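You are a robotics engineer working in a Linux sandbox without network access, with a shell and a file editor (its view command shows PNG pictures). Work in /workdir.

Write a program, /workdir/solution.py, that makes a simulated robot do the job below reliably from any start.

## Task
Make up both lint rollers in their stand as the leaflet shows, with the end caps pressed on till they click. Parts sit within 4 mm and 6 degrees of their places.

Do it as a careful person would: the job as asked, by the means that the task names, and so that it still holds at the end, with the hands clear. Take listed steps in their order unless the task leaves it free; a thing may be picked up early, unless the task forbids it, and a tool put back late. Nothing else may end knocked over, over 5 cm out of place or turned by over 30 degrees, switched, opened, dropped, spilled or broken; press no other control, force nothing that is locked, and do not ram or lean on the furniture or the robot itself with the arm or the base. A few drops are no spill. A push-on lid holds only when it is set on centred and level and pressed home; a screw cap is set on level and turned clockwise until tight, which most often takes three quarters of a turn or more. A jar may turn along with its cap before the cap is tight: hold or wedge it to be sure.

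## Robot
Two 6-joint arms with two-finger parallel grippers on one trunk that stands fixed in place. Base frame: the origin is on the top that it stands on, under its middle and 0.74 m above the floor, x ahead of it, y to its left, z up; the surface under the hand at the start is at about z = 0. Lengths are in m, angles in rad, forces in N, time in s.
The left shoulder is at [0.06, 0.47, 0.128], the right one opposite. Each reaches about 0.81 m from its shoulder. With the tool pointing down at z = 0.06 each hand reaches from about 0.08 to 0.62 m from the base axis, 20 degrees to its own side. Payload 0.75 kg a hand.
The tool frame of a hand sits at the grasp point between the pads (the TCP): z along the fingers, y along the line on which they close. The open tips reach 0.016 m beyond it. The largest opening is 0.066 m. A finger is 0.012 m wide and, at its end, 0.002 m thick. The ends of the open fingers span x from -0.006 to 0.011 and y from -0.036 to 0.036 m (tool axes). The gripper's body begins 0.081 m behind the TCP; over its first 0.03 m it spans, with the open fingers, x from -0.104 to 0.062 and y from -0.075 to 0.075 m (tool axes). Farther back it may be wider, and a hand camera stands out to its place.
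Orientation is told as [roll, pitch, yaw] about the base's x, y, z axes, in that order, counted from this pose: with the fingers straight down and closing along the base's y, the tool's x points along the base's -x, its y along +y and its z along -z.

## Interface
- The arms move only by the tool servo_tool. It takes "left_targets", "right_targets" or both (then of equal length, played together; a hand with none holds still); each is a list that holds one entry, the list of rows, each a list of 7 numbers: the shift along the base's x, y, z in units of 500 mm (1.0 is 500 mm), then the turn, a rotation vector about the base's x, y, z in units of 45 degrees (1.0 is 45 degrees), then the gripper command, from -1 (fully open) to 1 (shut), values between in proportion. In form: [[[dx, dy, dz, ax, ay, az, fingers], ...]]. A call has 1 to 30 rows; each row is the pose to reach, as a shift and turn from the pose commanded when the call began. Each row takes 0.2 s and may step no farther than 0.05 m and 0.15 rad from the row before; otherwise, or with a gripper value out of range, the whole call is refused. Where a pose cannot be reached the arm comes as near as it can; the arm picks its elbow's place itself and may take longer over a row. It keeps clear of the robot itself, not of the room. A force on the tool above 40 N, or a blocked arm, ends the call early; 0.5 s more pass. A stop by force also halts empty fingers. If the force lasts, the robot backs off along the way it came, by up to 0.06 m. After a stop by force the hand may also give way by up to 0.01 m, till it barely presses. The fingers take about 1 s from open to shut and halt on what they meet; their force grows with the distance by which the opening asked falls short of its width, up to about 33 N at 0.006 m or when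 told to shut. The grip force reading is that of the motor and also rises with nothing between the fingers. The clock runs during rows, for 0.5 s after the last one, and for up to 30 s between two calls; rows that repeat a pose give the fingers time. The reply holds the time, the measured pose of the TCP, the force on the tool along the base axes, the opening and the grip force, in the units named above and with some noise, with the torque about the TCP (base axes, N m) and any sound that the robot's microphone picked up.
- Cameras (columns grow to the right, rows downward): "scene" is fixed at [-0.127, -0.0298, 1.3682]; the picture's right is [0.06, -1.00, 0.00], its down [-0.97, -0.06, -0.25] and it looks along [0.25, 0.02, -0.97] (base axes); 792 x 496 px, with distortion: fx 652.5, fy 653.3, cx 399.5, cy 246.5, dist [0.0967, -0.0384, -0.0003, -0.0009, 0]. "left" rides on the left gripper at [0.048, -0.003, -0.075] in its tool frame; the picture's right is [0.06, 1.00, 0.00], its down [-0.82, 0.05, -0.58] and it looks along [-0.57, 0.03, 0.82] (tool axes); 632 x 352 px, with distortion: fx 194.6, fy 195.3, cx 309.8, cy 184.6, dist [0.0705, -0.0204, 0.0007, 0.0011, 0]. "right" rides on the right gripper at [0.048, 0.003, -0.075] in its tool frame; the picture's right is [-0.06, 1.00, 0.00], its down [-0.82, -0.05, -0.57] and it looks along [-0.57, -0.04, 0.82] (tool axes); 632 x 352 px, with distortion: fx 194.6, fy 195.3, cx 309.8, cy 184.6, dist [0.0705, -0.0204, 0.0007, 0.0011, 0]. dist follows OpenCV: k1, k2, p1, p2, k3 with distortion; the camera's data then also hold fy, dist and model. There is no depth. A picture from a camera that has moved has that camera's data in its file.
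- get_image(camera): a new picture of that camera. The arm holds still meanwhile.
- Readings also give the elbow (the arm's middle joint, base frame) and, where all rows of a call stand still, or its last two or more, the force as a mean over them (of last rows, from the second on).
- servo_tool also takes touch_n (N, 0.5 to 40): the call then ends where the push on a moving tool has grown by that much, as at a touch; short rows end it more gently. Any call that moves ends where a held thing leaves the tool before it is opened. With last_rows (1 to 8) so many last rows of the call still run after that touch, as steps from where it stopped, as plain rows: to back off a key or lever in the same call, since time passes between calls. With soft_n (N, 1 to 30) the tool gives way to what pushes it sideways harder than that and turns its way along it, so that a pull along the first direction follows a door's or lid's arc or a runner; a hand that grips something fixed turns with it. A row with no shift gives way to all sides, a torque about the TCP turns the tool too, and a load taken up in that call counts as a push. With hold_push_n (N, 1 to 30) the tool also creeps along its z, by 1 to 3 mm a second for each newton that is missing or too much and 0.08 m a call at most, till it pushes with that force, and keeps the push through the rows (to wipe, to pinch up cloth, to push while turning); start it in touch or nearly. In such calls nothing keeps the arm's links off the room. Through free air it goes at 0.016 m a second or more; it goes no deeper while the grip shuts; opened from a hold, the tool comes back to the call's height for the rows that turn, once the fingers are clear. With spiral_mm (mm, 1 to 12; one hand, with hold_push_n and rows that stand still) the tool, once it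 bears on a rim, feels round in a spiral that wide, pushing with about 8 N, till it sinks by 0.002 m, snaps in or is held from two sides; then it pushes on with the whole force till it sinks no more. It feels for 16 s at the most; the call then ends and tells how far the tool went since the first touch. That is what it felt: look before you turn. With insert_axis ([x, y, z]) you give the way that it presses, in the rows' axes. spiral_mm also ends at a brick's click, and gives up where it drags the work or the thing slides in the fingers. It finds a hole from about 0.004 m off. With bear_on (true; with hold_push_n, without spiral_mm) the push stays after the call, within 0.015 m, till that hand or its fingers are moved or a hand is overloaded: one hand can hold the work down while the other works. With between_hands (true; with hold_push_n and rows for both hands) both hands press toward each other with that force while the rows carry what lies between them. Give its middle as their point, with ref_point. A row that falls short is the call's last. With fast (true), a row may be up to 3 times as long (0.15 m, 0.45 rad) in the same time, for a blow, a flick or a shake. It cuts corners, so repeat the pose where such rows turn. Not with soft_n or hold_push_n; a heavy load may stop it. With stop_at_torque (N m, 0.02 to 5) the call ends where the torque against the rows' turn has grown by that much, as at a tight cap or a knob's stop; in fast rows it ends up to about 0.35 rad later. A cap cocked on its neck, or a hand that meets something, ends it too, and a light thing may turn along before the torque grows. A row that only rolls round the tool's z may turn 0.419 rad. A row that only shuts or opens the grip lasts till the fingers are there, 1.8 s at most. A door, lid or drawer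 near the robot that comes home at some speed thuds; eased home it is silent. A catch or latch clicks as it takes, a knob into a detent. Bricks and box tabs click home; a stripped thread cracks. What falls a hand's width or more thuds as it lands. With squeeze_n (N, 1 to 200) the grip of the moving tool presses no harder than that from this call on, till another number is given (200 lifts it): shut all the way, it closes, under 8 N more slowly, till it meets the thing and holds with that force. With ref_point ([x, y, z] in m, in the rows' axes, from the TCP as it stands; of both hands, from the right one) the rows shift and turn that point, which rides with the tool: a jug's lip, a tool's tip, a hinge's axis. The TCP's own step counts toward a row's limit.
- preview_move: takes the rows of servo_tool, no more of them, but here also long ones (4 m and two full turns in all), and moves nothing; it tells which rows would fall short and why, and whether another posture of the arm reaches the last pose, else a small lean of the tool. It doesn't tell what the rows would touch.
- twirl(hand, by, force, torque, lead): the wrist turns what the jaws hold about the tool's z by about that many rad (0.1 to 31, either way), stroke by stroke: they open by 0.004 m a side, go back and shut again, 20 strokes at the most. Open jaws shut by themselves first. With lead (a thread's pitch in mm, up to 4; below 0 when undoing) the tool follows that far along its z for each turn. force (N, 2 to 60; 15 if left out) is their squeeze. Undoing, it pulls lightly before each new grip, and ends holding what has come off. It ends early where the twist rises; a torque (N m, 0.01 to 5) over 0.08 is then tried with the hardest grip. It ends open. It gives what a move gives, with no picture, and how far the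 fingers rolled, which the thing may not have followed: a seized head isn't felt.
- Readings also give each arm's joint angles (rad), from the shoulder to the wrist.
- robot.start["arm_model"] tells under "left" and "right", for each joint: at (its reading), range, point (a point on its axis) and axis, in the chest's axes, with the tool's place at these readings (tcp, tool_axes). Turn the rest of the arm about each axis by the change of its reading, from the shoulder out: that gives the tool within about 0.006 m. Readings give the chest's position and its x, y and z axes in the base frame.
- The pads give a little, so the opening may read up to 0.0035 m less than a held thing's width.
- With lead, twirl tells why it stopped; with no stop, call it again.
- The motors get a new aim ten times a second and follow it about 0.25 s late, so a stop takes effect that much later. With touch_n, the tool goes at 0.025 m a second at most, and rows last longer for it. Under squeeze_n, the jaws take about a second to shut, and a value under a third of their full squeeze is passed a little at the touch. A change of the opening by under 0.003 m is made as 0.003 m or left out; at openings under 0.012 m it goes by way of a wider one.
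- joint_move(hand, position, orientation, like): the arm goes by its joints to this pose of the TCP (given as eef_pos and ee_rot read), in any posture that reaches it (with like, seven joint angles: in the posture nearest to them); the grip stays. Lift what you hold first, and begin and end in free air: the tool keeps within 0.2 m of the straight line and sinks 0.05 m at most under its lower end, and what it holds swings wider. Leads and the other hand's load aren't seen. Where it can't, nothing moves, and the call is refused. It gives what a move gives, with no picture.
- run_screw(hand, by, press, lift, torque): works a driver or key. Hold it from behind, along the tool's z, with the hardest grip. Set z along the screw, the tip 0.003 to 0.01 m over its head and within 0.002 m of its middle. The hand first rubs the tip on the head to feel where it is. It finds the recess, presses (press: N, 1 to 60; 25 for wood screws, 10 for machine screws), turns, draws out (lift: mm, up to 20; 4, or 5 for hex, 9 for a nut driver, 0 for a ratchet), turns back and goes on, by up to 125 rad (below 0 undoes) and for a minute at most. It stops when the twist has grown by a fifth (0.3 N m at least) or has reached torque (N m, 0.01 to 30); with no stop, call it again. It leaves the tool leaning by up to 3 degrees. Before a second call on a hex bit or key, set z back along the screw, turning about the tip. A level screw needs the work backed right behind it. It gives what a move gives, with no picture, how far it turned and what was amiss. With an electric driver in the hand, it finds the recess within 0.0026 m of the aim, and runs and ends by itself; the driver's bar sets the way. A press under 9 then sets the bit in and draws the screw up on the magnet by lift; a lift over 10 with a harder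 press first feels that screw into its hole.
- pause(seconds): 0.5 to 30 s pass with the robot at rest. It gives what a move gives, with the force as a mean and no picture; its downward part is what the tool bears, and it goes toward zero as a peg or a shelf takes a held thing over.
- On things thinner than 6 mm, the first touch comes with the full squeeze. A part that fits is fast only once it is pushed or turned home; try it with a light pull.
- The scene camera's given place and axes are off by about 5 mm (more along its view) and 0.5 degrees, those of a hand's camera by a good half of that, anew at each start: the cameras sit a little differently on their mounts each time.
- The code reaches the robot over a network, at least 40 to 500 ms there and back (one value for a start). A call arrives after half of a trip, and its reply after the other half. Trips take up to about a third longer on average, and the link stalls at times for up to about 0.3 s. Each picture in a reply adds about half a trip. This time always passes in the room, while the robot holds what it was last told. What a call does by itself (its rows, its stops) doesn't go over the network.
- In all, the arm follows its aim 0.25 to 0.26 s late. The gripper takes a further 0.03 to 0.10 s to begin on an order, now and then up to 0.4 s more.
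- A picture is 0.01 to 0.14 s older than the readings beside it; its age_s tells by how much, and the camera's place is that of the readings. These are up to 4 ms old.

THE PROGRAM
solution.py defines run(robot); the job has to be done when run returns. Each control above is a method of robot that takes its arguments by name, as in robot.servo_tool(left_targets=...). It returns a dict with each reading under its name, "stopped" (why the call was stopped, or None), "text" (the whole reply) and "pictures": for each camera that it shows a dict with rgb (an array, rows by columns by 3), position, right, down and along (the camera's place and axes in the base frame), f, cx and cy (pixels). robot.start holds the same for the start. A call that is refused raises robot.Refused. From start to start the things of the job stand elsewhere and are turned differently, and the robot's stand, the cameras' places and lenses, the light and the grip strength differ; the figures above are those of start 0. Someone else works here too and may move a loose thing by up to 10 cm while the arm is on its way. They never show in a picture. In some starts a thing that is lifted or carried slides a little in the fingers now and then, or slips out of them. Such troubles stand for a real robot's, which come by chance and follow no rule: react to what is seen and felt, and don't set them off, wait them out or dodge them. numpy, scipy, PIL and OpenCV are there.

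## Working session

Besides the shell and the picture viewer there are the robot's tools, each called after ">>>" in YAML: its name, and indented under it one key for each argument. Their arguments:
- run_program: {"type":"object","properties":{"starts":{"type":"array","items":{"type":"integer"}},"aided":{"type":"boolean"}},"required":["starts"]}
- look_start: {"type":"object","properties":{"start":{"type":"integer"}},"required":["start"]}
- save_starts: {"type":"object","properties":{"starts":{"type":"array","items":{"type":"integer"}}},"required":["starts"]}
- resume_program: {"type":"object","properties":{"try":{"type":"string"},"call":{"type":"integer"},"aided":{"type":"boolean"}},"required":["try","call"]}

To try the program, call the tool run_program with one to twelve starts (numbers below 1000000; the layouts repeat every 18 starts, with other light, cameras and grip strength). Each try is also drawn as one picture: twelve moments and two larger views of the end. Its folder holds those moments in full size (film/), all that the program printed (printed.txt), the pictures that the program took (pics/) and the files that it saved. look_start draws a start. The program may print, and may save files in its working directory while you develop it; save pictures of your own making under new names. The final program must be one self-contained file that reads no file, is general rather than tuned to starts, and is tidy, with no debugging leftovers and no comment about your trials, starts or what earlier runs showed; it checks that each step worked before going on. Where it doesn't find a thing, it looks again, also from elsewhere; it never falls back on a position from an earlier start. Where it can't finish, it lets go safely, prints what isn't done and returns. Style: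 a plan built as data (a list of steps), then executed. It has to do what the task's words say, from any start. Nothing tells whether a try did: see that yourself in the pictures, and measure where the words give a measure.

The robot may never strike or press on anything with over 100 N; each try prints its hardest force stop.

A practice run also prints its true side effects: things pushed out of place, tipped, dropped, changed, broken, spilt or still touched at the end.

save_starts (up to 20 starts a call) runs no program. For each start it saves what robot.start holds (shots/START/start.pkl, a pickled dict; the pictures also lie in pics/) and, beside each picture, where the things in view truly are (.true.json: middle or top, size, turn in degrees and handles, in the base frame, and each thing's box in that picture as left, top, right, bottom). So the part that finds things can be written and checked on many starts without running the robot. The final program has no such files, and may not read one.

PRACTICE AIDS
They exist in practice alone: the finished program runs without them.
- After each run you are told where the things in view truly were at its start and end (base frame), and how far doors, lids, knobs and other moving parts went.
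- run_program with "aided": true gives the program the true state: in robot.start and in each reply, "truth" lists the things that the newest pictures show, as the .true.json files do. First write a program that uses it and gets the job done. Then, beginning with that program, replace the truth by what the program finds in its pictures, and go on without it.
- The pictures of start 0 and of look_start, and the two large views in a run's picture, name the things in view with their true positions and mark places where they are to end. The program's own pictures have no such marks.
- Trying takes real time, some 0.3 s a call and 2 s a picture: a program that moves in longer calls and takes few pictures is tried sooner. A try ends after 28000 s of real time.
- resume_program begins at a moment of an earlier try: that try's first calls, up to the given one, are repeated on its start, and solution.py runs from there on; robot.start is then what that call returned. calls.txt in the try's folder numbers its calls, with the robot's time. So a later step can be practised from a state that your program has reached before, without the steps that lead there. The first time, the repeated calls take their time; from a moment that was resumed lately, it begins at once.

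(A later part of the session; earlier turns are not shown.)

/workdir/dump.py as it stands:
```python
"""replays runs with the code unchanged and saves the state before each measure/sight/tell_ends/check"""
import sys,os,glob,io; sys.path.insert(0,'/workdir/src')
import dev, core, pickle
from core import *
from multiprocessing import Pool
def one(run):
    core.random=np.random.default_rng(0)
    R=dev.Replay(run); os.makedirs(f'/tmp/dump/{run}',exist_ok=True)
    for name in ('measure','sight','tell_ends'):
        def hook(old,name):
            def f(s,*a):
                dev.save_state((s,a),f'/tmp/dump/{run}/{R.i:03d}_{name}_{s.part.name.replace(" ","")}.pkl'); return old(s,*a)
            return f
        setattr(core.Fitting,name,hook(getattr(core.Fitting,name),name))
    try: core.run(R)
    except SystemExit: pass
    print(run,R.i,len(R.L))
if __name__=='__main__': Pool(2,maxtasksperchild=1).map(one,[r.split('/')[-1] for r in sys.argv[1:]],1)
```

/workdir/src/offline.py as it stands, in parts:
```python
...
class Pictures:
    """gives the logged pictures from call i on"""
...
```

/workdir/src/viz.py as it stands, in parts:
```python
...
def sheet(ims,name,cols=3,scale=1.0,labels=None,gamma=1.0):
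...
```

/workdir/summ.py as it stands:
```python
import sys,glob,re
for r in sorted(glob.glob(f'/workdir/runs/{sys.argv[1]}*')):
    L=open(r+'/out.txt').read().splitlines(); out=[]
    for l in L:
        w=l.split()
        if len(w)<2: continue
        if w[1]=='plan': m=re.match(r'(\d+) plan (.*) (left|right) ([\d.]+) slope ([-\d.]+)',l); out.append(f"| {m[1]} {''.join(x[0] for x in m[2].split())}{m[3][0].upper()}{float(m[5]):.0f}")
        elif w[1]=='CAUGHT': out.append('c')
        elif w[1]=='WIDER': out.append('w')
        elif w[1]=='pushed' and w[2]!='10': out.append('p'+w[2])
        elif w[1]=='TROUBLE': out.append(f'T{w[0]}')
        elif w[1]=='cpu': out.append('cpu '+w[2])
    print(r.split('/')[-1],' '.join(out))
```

>>> run_program:
  starts: [105,106,107,108,109,110,111,113,114,115,116,117]
  aided: true

```text
start 105: the program ran to its end; ended at 586 s after 426 calls; force stops 0; side effects: none; picture: runs/019_start105/film.png
truly, at the start (base frame, m): pink roller handle middle [0.263, -0.231, 0.03], turned -90.0 degrees; short sticky roll middle [0.273, -0.325, 0.04], turned -19.0 degrees; white roller handle middle [0.267, 0.169, 0.037], turned -90.0 degrees; blue spool middle [0.41, 0.345, 0.051], turned -128.0 degrees; long sticky roll middle [0.126, 0.074, 0.058], turned -155.0 degrees; clear roller cover middle [0.327, -0.413, 0.065], turned -38.0 degrees; pink end cap middle [0.325, -0.315, 0.016], turned 175.0 degrees; white end cap middle [0.421, 0.273, 0.012], turned 128.0 degrees; roller stand middle [0.265, -0.032, 0.031], turned -90.0 degrees; lint roller leaflet middle [0.53, -0.056, 0.133], turned -90.0 degrees; red felt board middle [0.265, -0.032, 0.019], turned -90.0 degrees; pink t-shirt middle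 [0.334, -0.556, 0.041], its own corners (two of the hem, then the upper outer ends) [[0.415, -0.56, 0.006], [0.329, -0.579, 0.006], [0.314, -0.474, 0.015], [0.392, -0.615, 0.01]], the middle of its top edge [0.239, -0.503, 0.006], 16% lying open; small washing tub middle [0.34, -0.552, 0.045], turned 90.0 degrees
truly, at the end (base frame, m): pink roller handle middle [0.265, -0.077, 0.094], turned -53.0 degrees; short sticky roll middle [0.266, -0.078, 0.128], turned 73.0 degrees; white roller handle middle [0.264, 0.011, 0.128], turned -159.0 degrees; long sticky roll middle [0.264, 0.01, 0.178], turned -96.0 degrees; clear roller cover middle [0.264, 0.01, 0.188], turned 82.0 degrees; pink end cap middle [0.265, -0.077, 0.17], turned -68.0 degrees; white end cap middle [0.264, 0.011, 0.239], turned 55.0 degrees; pink t-shirt middle [0.334, -0.556, 0.041], its own corners (two of the hem, then the upper outer ends) [[0.415, -0.56, 0.006], [0.329, -0.579, 0.006], [0.314, -0.474, 0.015], [0.392, -0.615, 0.01]], the middle of its top edge [0.239, -0.503, 0.006], 16% lying open; small washing tub middle [0.34, -0.552, 0.045], turned 90.0 degrees; lint roller leaflet middle [0.53, -0.056, 0.133], turned -90.0 degrees; roller stand middle [0.265, -0.032, 0.031], turned -90.0 degrees; red felt board middle [0.265, -0.032, 0.019], turned -90.0 degrees
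Both rollers are made up.

start 106: the program ran to its end; ended at 957 s after 726 calls; force stops 2, the hardest at 40 N; side effects: none; picture: runs/019_start106/film.png
truly, at the start (base frame, m): pink roller handle middle [0.362, -0.181, 0.03], turned -90.0 degrees; short sticky roll middle [0.347, -0.313, 0.04], turned 178.0 degrees; white roller handle middle [0.367, 0.219, 0.037], turned -90.0 degrees; blue spool middle [0.273, 0.122, 0.059], turned -109.0 degrees; long sticky roll middle [0.146, 0.027, 0.019], turned -84.0 degrees; clear roller cover middle [0.246, -0.223, 0.073], turned -177.0 degrees; pink end cap middle [0.255, -0.079, 0.016], turned -73.0 degrees; white end cap middle [0.41, 0.328, 0.016], turned 137.0 degrees; roller stand middle [0.365, 0.018, 0.031], turned -90.0 degrees; red felt board middle [0.365, 0.018, 0.019], turned -90.0 degrees; lint roller leaflet middle [0.626, 0.024, 0.133], turned -88.0 degrees
truly, at the end (base frame, m): pink roller handle middle [0.364, -0.029, 0.094], turned 11.0 degrees; short sticky roll middle [0.365, -0.028, 0.128], turned -45.0 degrees; white roller handle middle [0.366, 0.06, 0.128], turned 156.0 degrees; blue spool middle [0.365, 0.06, 0.179], turned -160.0 degrees; long sticky roll middle [0.365, 0.06, 0.178], turned -45.0 degrees; clear roller cover middle [0.365, 0.06, 0.188], turned -149.0 degrees; pink end cap middle [0.364, -0.029, 0.17], turned -77.0 degrees; white end cap middle [0.366, 0.06, 0.239], turned 62.0 degrees; pink t-shirt middle [0.434, -0.506, 0.041], its own corners (two of the hem, then the upper outer ends) [[0.515, -0.51, 0.006], [0.429, -0.529, 0.006], [0.413, -0.424, 0.015], [0.492, -0.565, 0.01]], the middle of its top edge [0.339, -0.453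, 0.006], 16% lying open; small washing tub middle [0.44, -0.502, 0.045], turned 90.0 degrees; roller stand middle [0.365, 0.018, 0.031], turned -90.0 degrees; red felt board middle [0.365, 0.018, 0.019], turned -90.0 degrees
Fitting the pink handle: a move of the right arm was refused: it found no way there; nothing moved.
Fitting the pink handle: a move of the right arm was refused: it found no way there; nothing moved.
Fitting the short roll: the cover has been moved.
Fitting the short roll: the cover has been moved.
Fitting the pink cap: the pink cap is not where it was.
Fitting the cover: the left arm stopped: stopped (left hand): the force on the tool passed its limit at 40 N (the readings are from after the stop); the commanded pose is now the measured one.
Fitting the cover: the left arm stopped: stopped (left hand): the force on the tool passed its limit at 40 N (the readings are from after the stop); the commanded pose is now the measured one.
Fitting the cover: the cover has been moved.
Both rollers are made up.

start 107: the program ran to its end; ended at 888 s after 640 calls; force stops 0; side effects: none; picture: runs/019_start107/film.png
truly, at the start (base frame, m): pink roller handle middle [0.262, -0.181, 0.03], turned -90.0 degrees; short sticky roll middle [0.26, -0.281, 0.04], turned 104.0 degrees; white roller handle middle [0.267, 0.219, 0.037], turned -90.0 degrees; blue spool middle [0.222, 0.346, 0.059], turned 152.0 degrees; long sticky roll middle [0.141, 0.083, 0.058], turned 114.0 degrees; clear roller cover middle [0.278, -0.37, 0.065], turned 111.0 degrees; pink end cap middle [0.141, -0.191, 0.016], turned 0.0 degrees; white end cap middle [0.306, 0.328, 0.016], turned 59.0 degrees; roller stand middle [0.265, 0.018, 0.031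], turned -90.0 degrees; red felt board middle [0.265, 0.018, 0.019], turned -90.0 degrees; lint roller leaflet middle [0.535, 0.018, 0.133], turned -90.0 degrees; pink t-shirt middle [0.334, -0.506, 0.041], its own corners (two of the hem, then the upper outer ends) [[0.415, -0.51, 0.006], [0.329, -0.529, 0.006], [0.313, -0.424, 0.015], [0.392, -0.565, 0.01]], the middle of its top edge [0.239, -0.453, 0.006], 16% lying open; small washing tub middle [0.34, -0.502, 0.045], turned 90.0 degrees
truly, at the end (base frame, m): pink roller handle middle [0.265, -0.029, 0.094], turned -8.0 degrees; short sticky roll middle [0.265, -0.029, 0.128], turned -165.0 degrees; white roller handle middle [0.265, 0.059, 0.128], turned -172.0 degrees; long sticky roll middle [0.264, 0.06, 0.178], turned 165.0 degrees; clear roller cover middle [0.265, 0.06, 0.188], turned -113.0 degrees; pink end cap middle [0.265, -0.029, 0.17], turned 0.0 degrees; white end cap middle [0.265, 0.059, 0.239], turned -30.0 degrees; pink t-shirt middle [0.334, -0.506, 0.041], its own corners (two of the hem, then the upper outer ends) [[0.415, -0.51, 0.006], [0.329, -0.529, 0.006], [0.313, -0.424, 0.015], [0.392, -0.565, 0.01]], the middle of its top edge [0.239, -0.453, 0.006], 16% lying open; small washing tub middle [0.34, -0.502, 0.045], turned 90.0 degrees; lint roller leaflet middle [0.535, 0.018, 0.133], turned -90.0 degrees; roller stand middle [0.265, 0.018, 0.031], turned -90.0 degrees
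Fitting the short roll: the tub has been moved.
Fitting the short roll: the cover has been moved.
Fitting the pink cap: the cover has been moved.
Fitting the cover: the tub has been moved.
Fitting the cover: the tub has been moved.
Both rollers are made up.

start 108: the program ran to its end; ended at 538 s after 416 calls; force stops 0; side effects: none; picture: runs/019_start108/film.png
truly, at the start (base frame, m): pink roller handle middle [0.262, -0.231, 0.03], turned -90.0 degrees; short sticky roll middle [0.17, -0.04, 0.04], turned 31.0 degrees; white roller handle middle [0.267, 0.169, 0.037], turned -90.0 degrees; blue spool middle [0.397, 0.306, 0.059], turned -71.0 degrees; long sticky roll middle [0.158, 0.263, 0.058], turned -158.0 degrees; clear roller cover middle [0.279, -0.32, 0.073], turned -107.0 degrees; pink end cap middle [0.166, 0.027, 0.016], turned -60.0 degrees; white end cap middle [0.215, 0.106, 0.016], turned -172.0 degrees; roller stand middle [0.265, -0.032, 0.031], turned -90.0 degrees; lint roller leaflet middle [0.522, -0.034, 0.133], turned -89.0 degrees; red felt board middle [0.265, -0.032, 0.019], turned -90.0 degrees
truly, at the end (base frame, m): pink roller handle middle [0.265, -0.078, 0.094], turned -20.0 degrees; short sticky roll middle [0.265, -0.078, 0.128], turned 31.0 degrees; white roller handle middle [0.265, 0.009, 0.128], turned -176.0 degrees; long sticky roll middle [0.264, 0.009, 0.178], turned 125.0 degrees; clear roller cover middle [0.265, 0.01, 0.188], turned -16.0 degrees; pink end cap middle [0.265, -0.078, 0.17], turned -59.0 degrees; white end cap middle [0.265, 0.009, 0.239], turned 174.0 degrees; pink t-shirt middle [0.334, -0.556, 0.041], its own corners (two of the hem, then the upper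 outer ends) [[0.415, -0.56, 0.006], [0.329, -0.579, 0.006], [0.313, -0.474, 0.015], [0.392, -0.615, 0.01]], the middle of its top edge [0.239, -0.503, 0.006], 16% lying open; small washing tub middle [0.34, -0.552, 0.045], turned 90.0 degrees; lint roller leaflet middle [0.522, -0.034, 0.133], turned -89.0 degrees; roller stand middle [0.265, -0.032, 0.031], turned -90.0 degrees
Both rollers are made up.

start 109: the program ran to its end; ended at 611 s after 466 calls; force stops 0; side effects: none; picture: runs/019_start109/film.png
truly, at the start (base frame, m): pink roller handle middle [0.262, -0.231, 0.03], turned -90.0 degrees; short sticky roll middle [0.255, -0.323, 0.04], turned 168.0 degrees; white roller handle middle [0.267, 0.169, 0.037], turned -90.0 degrees; blue spool middle [0.395, 0.293, 0.059], turned -150.0 degrees; long sticky roll middle [0.103, 0.301, 0.05], turned 158.0 degrees; clear roller cover middle [0.401, -0.334, 0.073], turned 118.0 degrees; pink end cap middle [0.114, -0.093, 0.013], turned 153.0 degrees; white end cap middle [0.171, 0.241, 0.016], turned 6.0 degrees; roller stand middle [0.265, -0.032, 0.031], turned -90.0 degrees; lint roller leaflet middle [0.531, -0.015, 0.133], turned -89.0 degrees; red felt board middle [0.265, -0.032, 0.019], turned -90.0 degrees
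truly, at the end (base frame, m): pink roller handle middle [0.266, -0.079, 0.094], turned -53.0 degrees; short sticky roll middle [0.266, -0.079, 0.128], turned -102.0 degrees; white roller handle middle [0.266, 0.01, 0.128], turned -159.0 degrees; long sticky roll middle [0.265, 0.011, 0.178], turned -111.0 degrees; clear roller cover middle [0.265, 0.01, 0.188], turned -137.0 degrees; pink end cap middle [0.266, -0.079, 0.17], turned -131.0 degrees; white end cap middle [0.266, 0.01, 0.239], turned 66.0 degrees; pink t-shirt middle [0.334, -0.556, 0.041], its own corners (two of the hem, then the upper outer ends) [[0.415, -0.56, 0.006], [0.329, -0.579, 0.006], [0.313, -0.474, 0.015], [0.392, -0.615, 0.01]], the middle of its top edge [0.239, -0.503, 0.006], 16% lying open; small washing tub middle [0.34, -0.552, 0.045], turned 90.0 degrees; lint roller leaflet middle [0.531, -0.015, 0.133], turned -89.0 degrees; roller stand middle [0.265, -0.032, 0.031], turned -90.0 degrees
Fitting the short roll: the tub has been moved.
Both rollers are made up.

start 110: the program ran to its end; ended at 533 s after 429 calls; force stops 0; side effects: none; picture: runs/019_start110/film.png
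truly, at the start (base frame, m): pink roller handle middle [0.362, -0.231, 0.03], turned -90.0 degrees; short sticky roll middle [0.35, -0.351, 0.04], turned 178.0 degrees; white roller handle middle [0.367, 0.169, 0.037], turned -90.0 degrees; blue spool middle [0.235, 0.022, 0.059], turned 51.0 degrees; long sticky roll middle [0.446, 0.281, 0.058], turned 96.0 degrees; clear roller cover middle [0.426, -0.353, 0.073], turned 93.0 degrees; pink end cap middle [0.202, -0.079, 0.008], turned -134.0 degrees; white end cap middle [0.215, 0.204, 0.013], turned 176.0 degrees; roller stand middle [0.365, -0.032, 0.031], turned -90.0 degrees; red felt board middle [0.365, -0.032, 0.019], turned -90.0 degrees; lint roller leaflet middle [0.622, -0.037, 0.133], turned -90.0 degrees
truly, at the end (base frame, m): pink roller handle middle [0.365, -0.078, 0.094], turned -53.0 degrees; short sticky roll middle [0.366, -0.078, 0.128], turned -107.0 degrees; white roller handle middle [0.366, 0.01, 0.128], turned -159.0 degrees; long sticky roll middle [0.365, 0.01, 0.178], turned 4.0 degrees; clear roller cover middle [0.366, 0.009, 0.188], turned -162.0 degrees; pink end cap middle [0.365, -0.078, 0.17], turned -118.0 degrees; white end cap middle [0.366, 0.01, 0.239], turned -63.0 degrees; pink t-shirt middle [0.434, -0.556, 0.041], its own corners (two of the hem, then the upper outer ends) [[0.515, -0.56, 0.006], [0.429, -0.579, 0.006], [0.413, -0.474, 0.015], [0.492, -0.615, 0.01]], the middle of its top edge [0.339, -0.503, 0.006], 16% lying open; small washing tub middle [0.44, -0.552, 0.045], turned 90.0 degrees; roller stand middle [0.365, -0.032, 0.031], turned -90.0 degrees; red felt board middle [0.365, -0.032, 0.019], turned -90.0 degrees; lint roller leaflet middle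 [0.622, -0.037, 0.133], turned -90.0 degrees
Both rollers are made up.

start 111: the program ran to its end; ended at 254 s after 193 calls; force stops 0; side effects: none; picture: runs/019_start111/film.png
truly, at the start (base frame, m): pink roller handle middle [0.362, -0.181, 0.03], turned -90.0 degrees; short sticky roll middle [0.325, -0.369, 0.032], turned 31.0 degrees; white roller handle middle [0.367, 0.219, 0.037], turned -90.0 degrees; blue spool middle [0.269, 0.336, 0.059], turned 16.0 degrees; long sticky roll middle [0.268, 0.12, 0.058], turned 26.0 degrees; clear roller cover middle [0.406, -0.272, 0.073], turned -56.0 degrees; pink end cap middle [0.526, -0.324, 0.008], turned -2.0 degrees; white end cap middle [0.497, 0.315, 0.016], turned -146.0 degrees; roller stand middle [0.365, 0.018, 0.031], turned -90.0 degrees; red felt board middle [0.365, 0.018, 0.019], turned -90.0 degrees; lint roller leaflet middle [0.631, 0.02, 0.133], turned -91.0 degrees; pink t-shirt middle [0.434, -0.506, 0.041], its own corners (two of the hem, then the upper outer ends) [[0.515, -0.51, 0.006], [0.429, -0.529, 0.006], [0.413, -0.424, 0.015], [0.492, -0.565, 0.01]], the middle of its top edge [0.339, -0.453, 0.006], 16% lying open; small washing tub middle [0.44, -0.502, 0.045], turned 90.0 degrees
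truly, at the end (base frame, m): pink roller handle middle [0.361, -0.181, 0.03], turned -90.0 degrees; short sticky roll middle [0.325, -0.369, 0.032], turned 31.0 degrees; white roller handle middle [0.367, 0.219, 0.037], turned -90.0 degrees; blue spool middle [0.269, 0.336, 0.059], turned 16.0 degrees; long sticky roll middle [0.268, 0.12, 0.058], turned 26.0 degrees; clear roller cover middle [0.406, -0.272, 0.073], turned -56.0 degrees; pink end cap middle [0.526, -0.324, 0.008], turned -2.0 degrees; white end cap middle [0.497, 0.315, 0.016], turned -146.0 degrees; pink t-shirt middle [0.434, -0.506, 0.041], its own corners (two of the hem, then the upper outer ends) [[0.515, -0.51, 0.006], [0.429, -0.529, 0.006], [0.413, -0.424, 0.015], [0.492, -0.565, 0.01]], the middle of its top edge [0.339, -0.453, 0.006], 16% lying open; small washing tub middle [0.44, -0.502, 0.045], turned 90.0 degrees; roller stand middle [0.365, 0.018, 0.031], turned -90.0 degrees; red felt board middle [0.365, 0.018, 0.019], turned -90.0 degrees
Fitting the pink handle: the leaflet has been moved.
Fitting the pink handle: the leaflet has been moved.
Stopped, as the leaflet cannot be found. Not fitted: pink handle, short roll, pink cap, white handle, spool, long roll, white cap, cover.

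start 113: the program ran to its end; ended at 547 s after 399 calls; force stops 0; side effects: none; picture: runs/019_start113/film.png
truly, at the start (base frame, m): pink roller handle middle [0.262, -0.231, 0.03], turned -90.0 degrees; short sticky roll middle [0.335, -0.304, 0.04], turned 138.0 degrees; white roller handle middle [0.267, 0.169, 0.037], turned -90.0 degrees; blue spool middle [0.137, -0.064, 0.059], turned -120.0 degrees; long sticky roll middle [0.494, 0.277, 0.019], turned 96.0 degrees; clear roller cover middle [0.293, -0.379, 0.073], turned -135.0 degrees; pink end cap middle [0.153, -0.126, 0.016], turned 139.0 degrees; white end cap middle [0.171, 0.302, 0.016], turned 88.0 degrees; roller stand middle [0.265, -0.032, 0.031], turned -90.0 degrees; lint roller leaflet middle [0.529, -0.093, 0.133], turned -91.0 degrees; red felt board middle [0.265, -0.032, 0.019], turned -90.0 degrees; pink t-shirt middle [0.334, -0.556, 0.041], its own corners (two of the hem, then the upper outer ends) [[0.415, -0.56, 0.006], [0.329, -0.579, 0.006], [0.313, -0.474, 0.015], [0.392, -0.615, 0.01]], the middle of its top edge [0.239, -0.503, 0.006], 16% lying open
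truly, at the end (base frame, m): pink roller handle middle [0.265, -0.078, 0.094], turned -9.0 degrees; short sticky roll middle [0.265, -0.078, 0.128], turned -146.0 degrees; white roller handle middle [0.265, 0.01, 0.128], turned -157.0 degrees; long sticky roll middle [0.264, 0.01, 0.178], turned 136.0 degrees; clear roller cover middle [0.265, 0.009, 0.188], turned -30.0 degrees; pink end cap middle [0.265, -0.078, 0.17], turned 94.0 degrees; white end cap middle [0.265, 0.01, 0.239], turned -16.0 degrees; pink t-shirt middle [0.334, -0.556, 0.041], its own corners (two of the hem, then the upper outer ends) [[0.415, -0.56, 0.006], [0.329, -0.579, 0.006], [0.313, -0.474, 0.015], [0.392, -0.615, 0.01]], the middle of its top edge [0.239, -0.503, 0.006], 16% lying open; small washing tub middle [0.34, -0.552, 0.045], turned 90.0 degrees; lint roller leaflet middle [0.529, -0.093, 0.133], turned -91.0 degrees; roller stand middle [0.265, -0.032, 0.031], turned -90.0 degrees; red felt board middle [0.265, -0.032, 0.019], turned -90.0 degrees
Both rollers are made up.

start 114: the program ran to its end; ended at 654 s after 466 calls; force stops 0; side effects: none; picture: runs/019_start114/film.png
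truly, at the start (base frame, m): pink roller handle middle [0.363, -0.131, 0.03], turned -90.0 degrees; short sticky roll middle [0.497, -0.167, 0.04], turned -138.0 degrees; white roller handle middle [0.367, 0.269, 0.037], turned -90.0 degrees; blue spool middle [0.462, 0.407, 0.059], turned 116.0 degrees; long sticky roll middle [0.582, 0.347, 0.02], turned 91.0 degrees; clear roller cover middle [0.266, -0.003, 0.073], turned 111.0 degrees; pink end cap middle [0.315, -0.195, 0.016], turned 83.0 degrees; white end cap middle [0.246, 0.372, 0.016], turned -57.0 degrees; roller stand middle [0.365, 0.068, 0.031], turned -90.0 degrees; red felt board middle [0.365, 0.068, 0.019], turned -90.0 degrees; lint roller leaflet middle [0.635, 0.068, 0.133], turned -90.0 degrees
truly, at the end (base frame, m): pink roller handle middle [0.366, 0.022, 0.094], turned -22.0 degrees; short sticky roll middle [0.366, 0.022, 0.128], turned -76.0 degrees; white roller handle middle [0.365, 0.109, 0.128], turned -128.0 degrees; blue spool middle [0.364, 0.11, 0.179], turned 28.0 degrees; long sticky roll middle [0.364, 0.11, 0.178], turned 120.0 degrees; clear roller cover middle [0.364, 0.109, 0.188], turned 112.0 degrees; pink end cap middle [0.366, 0.022, 0.17], turned 24.0 degrees; white end cap middle [0.365, 0.109, 0.239], turned -177.0 degrees; pink t-shirt middle [0.434, -0.456, 0.041], its own corners (two of the hem, then the upper outer ends) [[0.515, -0.459, 0.006], [0.429, -0.479, 0.006], [0.414, -0.374, 0.015], [0.492, -0.515, 0.01]], the middle of its top edge [0.339, -0.402, 0.006], 16% lying open; small washing tub middle [0.44, -0.452, 0.045], turned 90.0 degrees; roller stand middle [0.365, 0.068, 0.031], turned -90.0 degrees; red felt board middle [0.365, 0.068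, 0.019], turned -90.0 degrees; lint roller leaflet middle [0.635, 0.068, 0.133], turned -90.0 degrees
Fitting the short roll: the pink cap has been moved.
Both rollers are made up.

start 115: the program ran to its end; ended at 577 s after 434 calls; force stops 0; side effects: none; picture: runs/019_start115/film.png
truly, at the start (base frame, m): pink roller handle middle [0.362, -0.131, 0.03], turned -90.0 degrees; short sticky roll middle [0.562, -0.267, 0.016], turned 91.0 degrees; white roller handle middle [0.367, 0.269, 0.037], turned -90.0 degrees; blue spool middle [0.504, 0.41, 0.059], turned 33.0 degrees; long sticky roll middle [0.378, 0.369, 0.058], turned -34.0 degrees; clear roller cover middle [0.314, -0.211, 0.073], turned -52.0 degrees; pink end cap middle [0.203, 0.129, 0.008], turned 114.0 degrees; white end cap middle [0.213, 0.308, 0.013], turned -6.0 degrees; pink t-shirt middle [0.434, -0.456, 0.041], its own corners (two of the hem, then the upper outer ends) [[0.515, -0.46, 0.006], [0.429, -0.479, 0.006], [0.413, -0.374, 0.015], [0.492, -0.515, 0.01]], the middle of its top edge [0.339, -0.403, 0.006], 16% lying open; small washing tub middle [0.44, -0.452, 0.045], turned 90.0 degrees; roller stand middle [0.365, 0.068, 0.031], turned -90.0 degrees; red felt board middle [0.365, 0.068, 0.019], turned -90.0 degrees; lint roller leaflet middle [0.622, 0.09, 0.133], turned -89.0 degrees
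truly, at the end (base frame, m): pink roller handle middle [0.365, 0.021, 0.094], turned -99.0 degrees; short sticky roll middle [0.365, 0.022, 0.128], turned 15.0 degrees; white roller handle middle [0.364, 0.11, 0.128], turned -160.0 degrees; blue spool middle [0.364, 0.109, 0.179], turned -93.0 degrees; long sticky roll middle [0.365, 0.108, 0.178], turned -124.0 degrees; clear roller cover middle [0.365, 0.109, 0.188], turned 8.0 degrees; pink end cap middle [0.365, 0.021, 0.17], turned 128.0 degrees; white end cap middle [0.364, 0.11, 0.239], turned 116.0 degrees; pink t-shirt middle [0.434, -0.456, 0.041], its own corners (two of the hem, then the upper outer ends) [[0.515, -0.46, 0.006], [0.429, -0.479, 0.006], [0.413, -0.374, 0.015], [0.492, -0.515, 0.01]], the middle of its top edge [0.339, -0.403, 0.006], 16% lying open; small washing tub middle [0.44, -0.452, 0.045], turned 90.0 degrees; roller stand middle [0.365, 0.068, 0.031], turned -90.0 degrees; lint roller leaflet middle [0.622, 0.09, 0.133], turned -89.0 degrees; red felt board middle [0.365, 0.068, 0.019], turned -90.0 degrees
Both rollers are made up.

start 116: the program ran to its end; ended at 1303 s after 833 calls; force stops 0; side effects: none; picture: runs/019_start116/film.png
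truly, at the start (base frame, m): pink roller handle middle [0.313, -0.231, 0.03], turned -90.0 degrees; short sticky roll middle [0.221, -0.112, 0.04], turned 155.0 degrees; white roller handle middle [0.317, 0.169, 0.037], turned -90.0 degrees; blue spool middle [0.228, -0.02, 0.059], turned 97.0 degrees; long sticky roll middle [0.208, 0.061, 0.058], turned 49.0 degrees; clear roller cover middle [0.286, -0.309, 0.073], turned 160.0 degrees; pink end cap middle [0.466, -0.322, 0.013], turned -165.0 degrees; white end cap middle [0.172, -0.043, 0.015], turned -97.0 degrees; roller stand middle [0.315, -0.032, 0.031], turned -90.0 degrees; red felt board middle [0.315, -0.032, 0.019], turned -90.0 degrees; lint roller leaflet middle [0.585, -0.032, 0.133], turned -90.0 degrees; pink t-shirt middle [0.384, -0.556, 0.041], its own corners (two of the hem, then the upper outer ends) [[0.465, -0.56, 0.006], [0.379, -0.579, 0.006], [0.364, -0.474, 0.015], [0.442, -0.615, 0.01]], the middle of its top edge [0.289, -0.503, 0.006], 16% lying open
truly, at the end (base frame, m): pink roller handle middle [0.316, -0.078, 0.094], turned 52.0 degrees; short sticky roll middle [0.315, -0.078, 0.128], turned 171.0 degrees; white roller handle middle [0.316, 0.01, 0.128], turned -174.0 degrees; long sticky roll middle [0.316, 0.01, 0.178], turned 65.0 degrees; clear roller cover middle [0.315, 0.01, 0.188], turned -94.0 degrees; pink end cap middle [0.316, -0.078, 0.17], turned -115.0 degrees; white end cap middle [0.316, 0.01, 0.239], turned -37.0 degrees; pink t-shirt middle [0.384, -0.556, 0.041], its own corners (two of the hem, then the upper outer ends) [[0.465, -0.56, 0.006], [0.379, -0.579, 0.006], [0.364, -0.474, 0.015], [0.442, -0.615, 0.01]], the middle of its top edge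 [0.289, -0.503, 0.006], 16% lying open; small washing tub middle [0.39, -0.552, 0.045], turned 90.0 degrees; roller stand middle [0.315, -0.032, 0.031], turned -90.0 degrees; lint roller leaflet middle [0.585, -0.032, 0.133], turned -90.0 degrees; red felt board middle [0.315, -0.032, 0.019], turned -90.0 degrees
Fitting the pink handle: the fingers missed the pink handle.
Fitting the pink handle: the fingers missed the pink handle.
Fitting the pink handle: the fingers missed the pink handle.
Fitting the pink handle: the fingers missed the pink handle.
Fitting the pink handle: the fingers missed the pink handle.
Fitting the white cap: the white cap is not where it was.
Both rollers are made up.

start 117: the program ran to its end; ended at 963 s after 740 calls; force stops 0; side effects: none; picture: runs/019_start117/film.png
truly, at the start (base frame, m): pink roller handle middle [0.363, -0.181, 0.03], turned -90.0 degrees; short sticky roll middle [0.201, -0.147, 0.032], turned -164.0 degrees; white roller handle middle [0.367, 0.219, 0.037], turned -90.0 degrees; blue spool middle [0.246, 0.11, 0.059], turned 7.0 degrees; long sticky roll middle [0.144, 0.195, 0.019], turned 91.0 degrees; clear roller cover middle [0.43, -0.307, 0.073], turned 14.0 degrees; pink end cap middle [0.208, 0.012, 0.008], turned -99.0 degrees; white end cap middle [0.219, 0.297, 0.014], turned 9.0 degrees; roller stand middle [0.365, 0.018, 0.031], turned -90.0 degrees; red felt board middle [0.365, 0.018, 0.019], turned -90.0 degrees; lint roller leaflet middle [0.631, 0.034, 0.133], turned -90.0 degrees
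truly, at the end (base frame, m): pink roller handle middle [0.366, -0.029, 0.094], turned -23.0 degrees; short sticky roll middle [0.366, -0.029, 0.128], turned -134.0 degrees; white roller handle middle [0.366, 0.06, 0.128], turned 158.0 degrees; blue spool middle [0.366, 0.059, 0.179], turned 50.0 degrees; long sticky roll middle [0.366, 0.059, 0.178], turned -44.0 degrees; clear roller cover middle [0.43, -0.307, 0.073], turned 14.0 degrees; pink end cap middle [0.366, -0.029, 0.17], turned -69.0 degrees; white end cap middle [0.366, 0.06, 0.239], turned 130.0 degrees; pink t-shirt middle [0.434, -0.506, 0.041], its own corners (two of the hem, then the upper outer ends) [[0.515, -0.509, 0.006], [0.429, -0.529, 0.006], [0.414, -0.424, 0.015], [0.492, -0.565, 0.01]], the middle of its top edge [0.339, -0.452, 0.006], 16% lying open; small washing tub middle [0.44, -0.502, 0.045], turned 90.0 degrees; roller stand middle [0.365, 0.018, 0.031], turned -90.0 degrees; red felt board middle [0.365, 0.018, 0.019], turned -90.0 degrees; lint roller leaflet middle [0.631, 0.034, 0.133], turned -90.0 degrees
Fitting the cover: the tub has been moved.
Fitting the cover: the tub has been moved.
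Fitting the cover: the tub has been moved.
Fitting the cover: the tub has been moved.
Fitting the cover: the tub has been moved.
Fitting the cover: the tub has been moved.
Fitting the cover: the tub has been moved.
Stopped, as the cover could not be fitted. Not fitted: cover.
```

```bash
cd /workdir && export OMP_NUM_THREADS=1 OPENBLAS_NUM_THREADS=1 && mkdir -p /tmp/old && cp src/core.py /tmp/old/core019.py && (python3 dump.py runs/019_* > /tmp/dump019.txt 2>&1 &) ; python3 summ.py 019; for s in 106 107 109 114; do echo == $s; grep -E " low |TROUBLE| found " runs/019_start$s/out.txt | awk '$1>40' | cut -c1-150; done
```

```text
019_start105 | 37 phR25 | 81 srR45 | 137 pcR70 | 179 whL15 | 220 sL45 | 274 lrL45 | 334 wcL55 | 378 cR45 cpu 170.0
019_start106 | 38 phR25 T56 T60 | 71 phR25 | 110 srR45 T126 | 172 srR45 T179 | 227 srR45 | 273 pcL55 T282 | 324 pcL55 | 366 whL25 | 411 sL45 | 461 lrL25 | 521 wcL55 | 557 cL45 T574 T579 T589 | 670 cL45 w w w cpu 262.2
019_start107 | 38 phR25 | 83 srR55 T96 | 141 srR55 T160 T187 | 234 pcL55 | 276 whL25 | 322 sL45 | 374 lrL55 | 423 wcL55 | 476 cR45 T484 | 532 cR45 T540 | 586 cR45 cpu 262.12
019_start108 | 40 phR15 | 87 srR55 | 140 pcR70 | 178 whL15 | 223 sL45 | 273 lrL45 | 327 wcL70 | 365 cR45 cpu 166.7
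019_start109 | 38 phR25 | 77 srR55 T88 | 137 srR55 | 183 pcL55 | 231 whL15 | 274 sL45 | 324 lrL45 | 372 wcL55 | 415 cR45 cpu 187.18
019_start110 | 38 phR15 | 76 srR55 | 118 pcR55 | 156 whL15 | 209 sL45 c | 278 lrL45 | 323 wcL55 | 377 cR45 cpu 161.61
019_start111 | 38 phR15 T60 T116 cpu 144.64
019_start113 | 38 phR25 | 74 srR45 | 119 pcR70 | 158 whL15 | 212 sL55 | 256 lrL35 | 302 wcL55 | 348 cR45 cpu 157.64
019_start114 | 40 phR15 | 89 srR55 T115 | 172 pcR55 | 211 whL15 | 256 sL45 | 306 lrL35 | 361 wcL55 | 412 cL45 w cpu 174.28
019_start115 | 37 phR25 | 80 srR35 | 130 pcR55 | 175 whL15 | 220 sL55 | 286 lrL45 | 331 wcL55 | 378 cL35 w w w w w w cpu 174.15
019_start116 | 38 phR35 T49 | 93 phR35 T102 | 147 phR35 T157 | 204 phR35 T213 | 259 phR35 T272 | 318 phR35 | 363 srR55 | 415 pcR55 c c c c c c | 561 whL15 | 602 sR45 | 650 lrR55 | 691 wcL55 T699 | 743 wcL55 | 780 cR45 w cpu 312.77
019_start117 | 38 phR25 | 81 srL55 | 128 pcR70 | 171 whL25 | 214 sL45 | 264 lrL45 | 315 wcL55 | 359 cR45 T366 | 413 cR45 T420 | 468 cR45 T475 | 524 cR45 T530 | 577 cR45 T584 | 633 cR45 T640 | 687 cR45 T694 cpu 272.27
== 106
56 TROUBLE a move of the right arm was refused: it found no way there; nothing moved
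60 TROUBLE a move of the right arm was refused: it found no way there; nothing moved
126 low tub 0.44 47
126 low cover 0.31 56
126 TROUBLE the cover has been moved
130 low tub 0.43 47
130 low cover 0.33 57
130 found short roll [ 355.4 -316.1    8. ] [ 0.  0.  1.] [0.57, 0.57, 0.28, 0.27, 0.25]
171 low tub 0.43 142
171 found short roll [ 355.7 -315.9    8. ] [ 0.  0.  1.] [0.77, 0.77, 0.77, 0.77, 0.3]
179 low tub 0.43 47
179 low cover 0.3 59
179 TROUBLE the cover has been moved
183 low tub 0.43 47
183 low cover 0.31 56
183 found short roll [ 355.6 -316.2    8. ] [ 0.  0.  1.] [0.56, 0.56, 0.25, 0.25, 0.25]
226 low tub 0.38 131
226 found short roll [ 355.7 -315.9    8. ] [ 0.  0.  1.] [0.76, 0.76, 0.74, 0.74, 0.3]
226 found cover [ 254.9 -225.4    8. ] [ 0.  0.  1.] [0.63, 0.63, 0.32, 0.32, 0.32]
234 low tub 0.45 47
234 low cover 0.43 56
282 TROUBLE the pink cap is not where it was
286 low tub 0.34 39
286 low pink cap 0.0905 162
286 found pink cap [ 305.3 -128.     8. ] [ 0.  0.  1.] [0.68, 0.67, 0.44, 0.44, 0.43]
323 found pink cap [ 305.  -128.1    8. ] [ 0.  0.  1.] [0.71, 0.71, 0.48, 0.48, 0.47]
346 low cover 0.38 36
574 TROUBLE the left arm stopped: stopped (left hand): the force on the tool passed its limit at 40 N (the readings are from after the stop); the comm
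578 low tub 0.38 93
579 TROUBLE the left arm stopped: stopped (left hand): the force on the tool passed its limit at 40 N (the readings are from after the stop); the comm
583 low tub 0.35 94
589 low cover 0.23 101
589 TROUBLE the cover has been moved
594 low tub 0.37 41
594 low cover 0.22 282
635 low tub 0.45 175
635 low cover 0.17 336
669 low tub 0.35 89
669 low cover 0.16 341
669 found cover [ 220.3 -164.7    4.5] [-0.2 -0.   1. ] [0.51, 0.49, 0.34, 0.34, 0.33]
670 low cover 0.43 96
== 107
56 low cover 0.39 38
64 low cover 0.39 43
83 low cover 0.41 47
96 low tub 0.29 31
96 low cover 0.41 153
96 TROUBLE the tub has been moved
100 low tub 0.28 31
100 low cover 0.42 155
100 found short roll [ 255.3 -281.8    8. ] [ 0.  0.  1.] [0.79, 0.78, 0.73, 0.73, 0.26]
140 found tub [ 335.7 -503.1    0. ] [ 0.  0.  1.] [0.74, 0.74, 0.74, 0.74, 0.62]
140 found short roll [ 255.1 -281.7    8. ] [ 0.  0.  1.] [0.85, 0.85, 0.77, 0.77, 0.43]
148 low tub 0.3 31
148 low cover 0.43 149
160 low cover 0.33 31
160 TROUBLE the cover has been moved
187 low cover 0.26 42
187 TROUBLE the cover has been moved
191 low cover 0.28 42
191 found pink cap [ 135.6 -191.4    8. ] [ 0.  0.  1.] [0.66, 0.66, 0.49, 0.44, 0.44]
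233 found pink cap [ 135.6 -191.2    8. ] [ 0.  0.  1.] [0.71, 0.71, 0.49, 0.47, 0.45]
233 found cover [ 272.6 -371.1    0. ] [ 0.  0.  1.] [0.54, 0.54, 0.32, 0.31, 0.3]
240 low tub 0.45 80
484 low tub 0.13 42
484 TROUBLE the tub has been moved
489 low tub 0.22 45
531 found tub [ 336.2 -502.8    0. ] [ 0.  0.  1.] [0.66, 0.66, 0.66, 0.66, 0.59]
531 found cover [ 272.7 -370.5    0. ] [ 0.  0.  1.] [0.49, 0.43, 0.32, 0.32, 0.3]
540 low tub 0.15 43
540 TROUBLE the tub has been moved
545 low tub 0.2 46
545 found cover [  79.4  215.1   25. ] [-0. -1.  0.] [0.44, 0.44, 0.44, 0.42, 0.37]
585 low cover 0.19 287
585 found tub [ 336.1 -504.9    0. ] [ 0.  0.  1.] [0.63, 0.63, 0.63, 0.63, 0.55]
585 found cover [ 271.7 -371.4    0. ] [ 0.  0.  1.] [0.5, 0.33, 0.28, 0.28, 0.27]
594 low tub 0.17 42
== 109
61 low leaflet 0.35 77
88 low tub 0.28 47
88 TROUBLE the tub has been moved
92 low tub 0.27 47
92 found tub [ 346.2 -543.1    0. ] [ 0.  0.  1.] [0.65, 0.65, 0.65, 0.65, 0.57]
92 found short roll [ 261.2 -312.4    8. ] [ 0.  0.  1.] [0.78, 0.78, 0.31, 0.3, 0.3]
136 found tub [ 345.5 -542.7    0. ] [ 0.  0.  1.] [0.73, 0.73, 0.73, 0.73, 0.47]
136 found short roll [ 260.3 -312.5    8. ] [ 0.  0.  1.] [0.81, 0.81, 0.76, 0.76, 0.37]
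143 low tub 0.34 47
259 low cover 0.41 54
354 low cover 0.42 53
== 114
63 low leaflet 0.42 130
115 low pink cap 0.27 81
115 TROUBLE the pink cap has been moved
119 low pink cap 0.26 81
143 found pink cap [ 309.5 -190.1    8. ] [ 0.  0.  1.] [0.59, 0.57, 0.39, 0.38, 0.37]
151 low pink cap 0.28 80
```

```bash
cd /workdir && awk '$1>=44 && $1<=60' runs/019_start106/out.txt | grep -v "vs truth" | cut -c1-220; echo; awk '$1>=557 && $1<=590' runs/019_start106/out.txt | cut -c1-220; sed -n '54,58p;570,575p' runs/019_start106/calls.txt | cut -c1-330
```

```text
45     servo right 73.8 F [-2.0, 0.4, -2.1] open 0.0409 0.1  
46 look right [-0.  -0.3 -0.4  0.7 -0.4 -0.9] True [[0.0, 0.0], [0.79, 26.0]]
46 sight pink handle [-0.1 -0.   0.1] [ 1. -0. -0.] 0.78 228
51 at grip [-0.3  0.1  0.3 -0.9  2.4  1.5]
52     servo right 80.4 F [0.5, 1.2, -0.2] open 0.0181 28.7  
53     servo right 83.8 F [-2.5, -2.8, -1.8] open 0.0181 29.3  
56 TROUBLE a move of the right arm was refused: it found no way there; nothing moved
59 look left [ 0.6  1.1 -0.1  0.4  2.4 -0.8] True [[0.86, 46.0], [0.85, 122.0]]
60 look right [ 0.5 -0.2  0.1 -3.5 -1.2 -4. ] True [[0.0, 0.0], [0.0, 0.0]]
60 TROUBLE a move of the right arm was refused: it found no way there; nothing moved

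557 plan cover left 1.58 slope 45.0 h 62.12 [-1.3  0.7  1.   0.   0.6  0. ]
560     servo left 740.8 F [-1.2, 1.8, -3.3] open 0.0655 0.0  
563 look left [ 0.  0.  0.  0.  0.  0.] False [[0.34, 61.0], [0.0, 0.0]]
563 sight cover [-0.2  0.7  0.4] [ 0. -0.  1.] 0.57 233
563       vs truth cover [ 8.8 -1.7  0.4] true tilt 0 [0.008, 0.138]
565     servo left 747.7 F [1.6, -8.8, 1.9] open 0.0655 0.2  
566 look left [ 0.  0.  0.  0.  0.  0.] False [[0.23, 41.0], [0.0, 0.0]]
566 sight cover [-0.2  0.4 -0. ] [ 0. -0.  1.] 0.49 244
566       vs truth cover [ 8.6 -1.3  0.4] true tilt 0 [0.008, 0.138]
571 at grip [ 0.1 -0.   0.2  3.  -5.2 -3.3]
572     servo left 754.9 F [-0.7, -0.5, 0.8] open 0.0487 8.0  
573     servo left 758.4 F [6.5, -24.4, 2.7] open 0.0487 8.1  
574     joint left 759.8 F [-8.9, 21.1, -3.9] open 0.0487 7.4 stopped (left hand): the force on the tool passed its limit at 40 N (the readings are from after the stop); the commanded pose is now the measured one ['stops
574 TROUBLE the left arm stopped: stopped (left hand): the force on the tool passed its limit at 40 N (the readings are from after the stop); the commanded pose is now the measured one
577 look left [-0.2  0.1  0.7 -1.7 -0.4  0.8] True [[0.6, 61.0], [0.0, 0.0]]
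578 look right [ 0.2  0.2 -0.3 -0.6 -0.1 -0.9] True [[0.96, 40.0], [0.82, 87.0]]
578 low tub 0.38 93
579     joint left 764.8 F [-7.9, 20.0, -4.2] open 0.0487 7.6 stopped (left hand): the force on the tool passed its limit at 40 N (the readings are from after the stop); the commanded pose is now the measured one ['stops
579 TROUBLE the left arm stopped: stopped (left hand): the force on the tool passed its limit at 40 N (the readings are from after the stop); the commanded pose is now the measured one
582 look left [-0.3  0.3  0.5 -1.  -0.1  1.1] True [[0.63, 61.0], [0.0, 0.0]]
583 look right [ 0.2  0.2 -0.2 -0.7 -0.3 -0.9] True [[0.95, 40.0], [0.83, 87.0]]
583 low tub 0.35 94
584     joint left 769.6 F [4.4, -25.5, -0.9] open 0.0487 7.7  ['stops so far: 2, the hardest at 40 N']
585 look left [ 0.  0.  0.  0.  0.  0.] False [[0.44, 62.0], [0.0, 0.0]]
586     servo left 775.8 F [3.7, -12.3, 0.7] open 0.0487 7.8  ['stops so far: 2, the hardest at 40 N']
587     servo left 777.5 F [0.2, 1.4, -0.5] open 0.0657 0.0  ['stops so far: 2, the hardest at 40 N']
588     servo left 781.1 F [-2.1, 12.0, -3.2] open 0.0657 0.0  ['stops so far: 2, the hardest at 40 N']
589 low cover 0.23 101
589 TROUBLE the cover has been moved
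54 85.3 s joint_move
55 86.7 s joint_move
56 88.1 s joint_move
57 90.8 s pause
58 91.0 s get_image
570 751.6 s joint_move
571 752.5 s joint_move
572 754.9 s servo_tool
573 758.4 s servo_tool
574 759.8 s joint_move
575 762.5 s pause
```

```bash
cd /workdir && export OMP_NUM_THREADS=1 OPENBLAS_NUM_THREADS=1 && cat > calls.py <<'E'
"""calls.py RUN from to : prints the calls and makes a sheet of their pictures"""
import sys; sys.path.insert(0,'/workdir/src')
from offline import *; import viz
np.set_printoptions(precision=3)
R=Pictures(sys.argv[1],0); ims=[];lab=[]
for i in range(int(sys.argv[2]),int(sys.argv[3])+1):
    n,k,r=R.L[i]
    if n=='get_image':
        im=cv2.imdecode(r['pictures'][k['camera']]['rgb'],1); ims.append(im if k['camera']=='scene' else im[::-1,::-1]); lab.append(f"{i} {k['camera']}")
    else:
        h=k.get('hand') or ('left' if 'left_targets' in k else 'right')
        print(i,n[:5],h,np.array(k.get('position',[])),r[h+'_eef_pos'],np.delete(r[h+'_joint angles'],2),np.delete(k['like'],2) if 'like' in k else '',r[h+'_ft_force'],r[h+'_elbow'])
if ims: viz.sheet(ims,'a',2,labels=lab,gamma=.7)
E
python3 calls.py 019_start106 561 576
```

```text
561 joint left [ 0.286 -0.032  0.284] [0.2872, -0.0285, 0.2747] [ 1.192  0.229  1.26  -0.157  0.995  0.466] [ 1.196  0.225  1.249 -0.158  0.98   0.474] [-5.1, 13.1, -6.2] [0.1071, 0.3529, 0.407]
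562 joint left [ 0.236 -0.186  0.114] [0.2371, -0.1808, 0.102] [ 1.311  0.733  1.049 -0.037  0.609  0.017] [ 1.313  0.728  1.033 -0.029  0.599  0.005] [-5.2, 20.7, -0.2] [0.1229, 0.2331, 0.311]
565 servo left [] [0.2487, -0.2128, 0.0669] [ 1.306  0.93   0.796 -0.026  0.667  0.003]  [1.6, -8.8, 1.9] [0.1321, 0.204, 0.26]
567 joint left [ 0.248 -0.221  0.074] [0.2489, -0.217, 0.0627] [ 1.309  0.963  0.744 -0.031  0.693  0.007] [ 1.312  0.956  0.728 -0.036  0.693  0.016] [-7.5, 28.1, -1.9] [0.1331, 0.199, 0.2498]
568 joint left [ 0.247 -0.221  0.07 ] [0.2479, -0.2176, 0.0611] [ 1.311  0.965  0.744 -0.033  0.691  0.01 ] [ 1.312  0.959  0.737 -0.032  0.68   0.016] [1.1, 3.6, 5.0] [0.1319, 0.199, 0.2499]
569 joint left [ 0.253 -0.219  0.071] [0.2507, -0.2166, 0.0589] [ 1.306  0.97   0.742 -0.031  0.691  0.009] [ 1.303  0.962  0.728 -0.032  0.692  0.01 ] [-4.6, 13.4, 0.9] [0.134, 0.199, 0.249]
570 joint left [ 0.248 -0.222  0.087] [0.2487, -0.2171, 0.0596] [ 1.309  0.97   0.738 -0.035  0.698  0.007] [ 1.312  0.939  0.727 -0.036  0.693  0.01 ] [0.9, 1.0, -1.0] [0.133, 0.198, 0.2489]
571 joint left [ 0.25  -0.22   0.083] [0.2486, -0.2171, 0.0594] [ 1.309  0.97   0.738 -0.037  0.698  0.007] [ 1.308  0.941  0.733 -0.034  0.691  0.007] [-2.8, 11.9, -3.1] [0.133, 0.198, 0.2489]
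572 servo left [] [0.2487, -0.217, 0.0596] [ 1.309  0.97   0.738 -0.037  0.698  0.007]  [-0.7, -0.5, 0.8] [0.133, 0.198, 0.2489]
573 servo left [] [0.2486, -0.217, 0.0986] [ 1.311  0.955  0.634 -0.038  0.824  0.007]  [6.5, -24.4, 2.7] [0.1319, 0.2, 0.2531]
574 joint left [ 0.381 -0.087  0.341] [0.2859, -0.1945, 0.1377] [ 1.269  0.859  0.7   -0.126  0.836  0.08 ] [ 1.139  0.48   0.825 -0.39   0.885  0.307] [-8.9, 21.1, -3.9] [0.139, 0.216, 0.2792]
575 pause right [] [0.398, -0.3713, 0.2756] [ 0.307 -0.312  1.806 -0.044  1.187 -0.002]  [-3.2, -0.7, -3.8] [0.026, -0.481, 0.4319]
```

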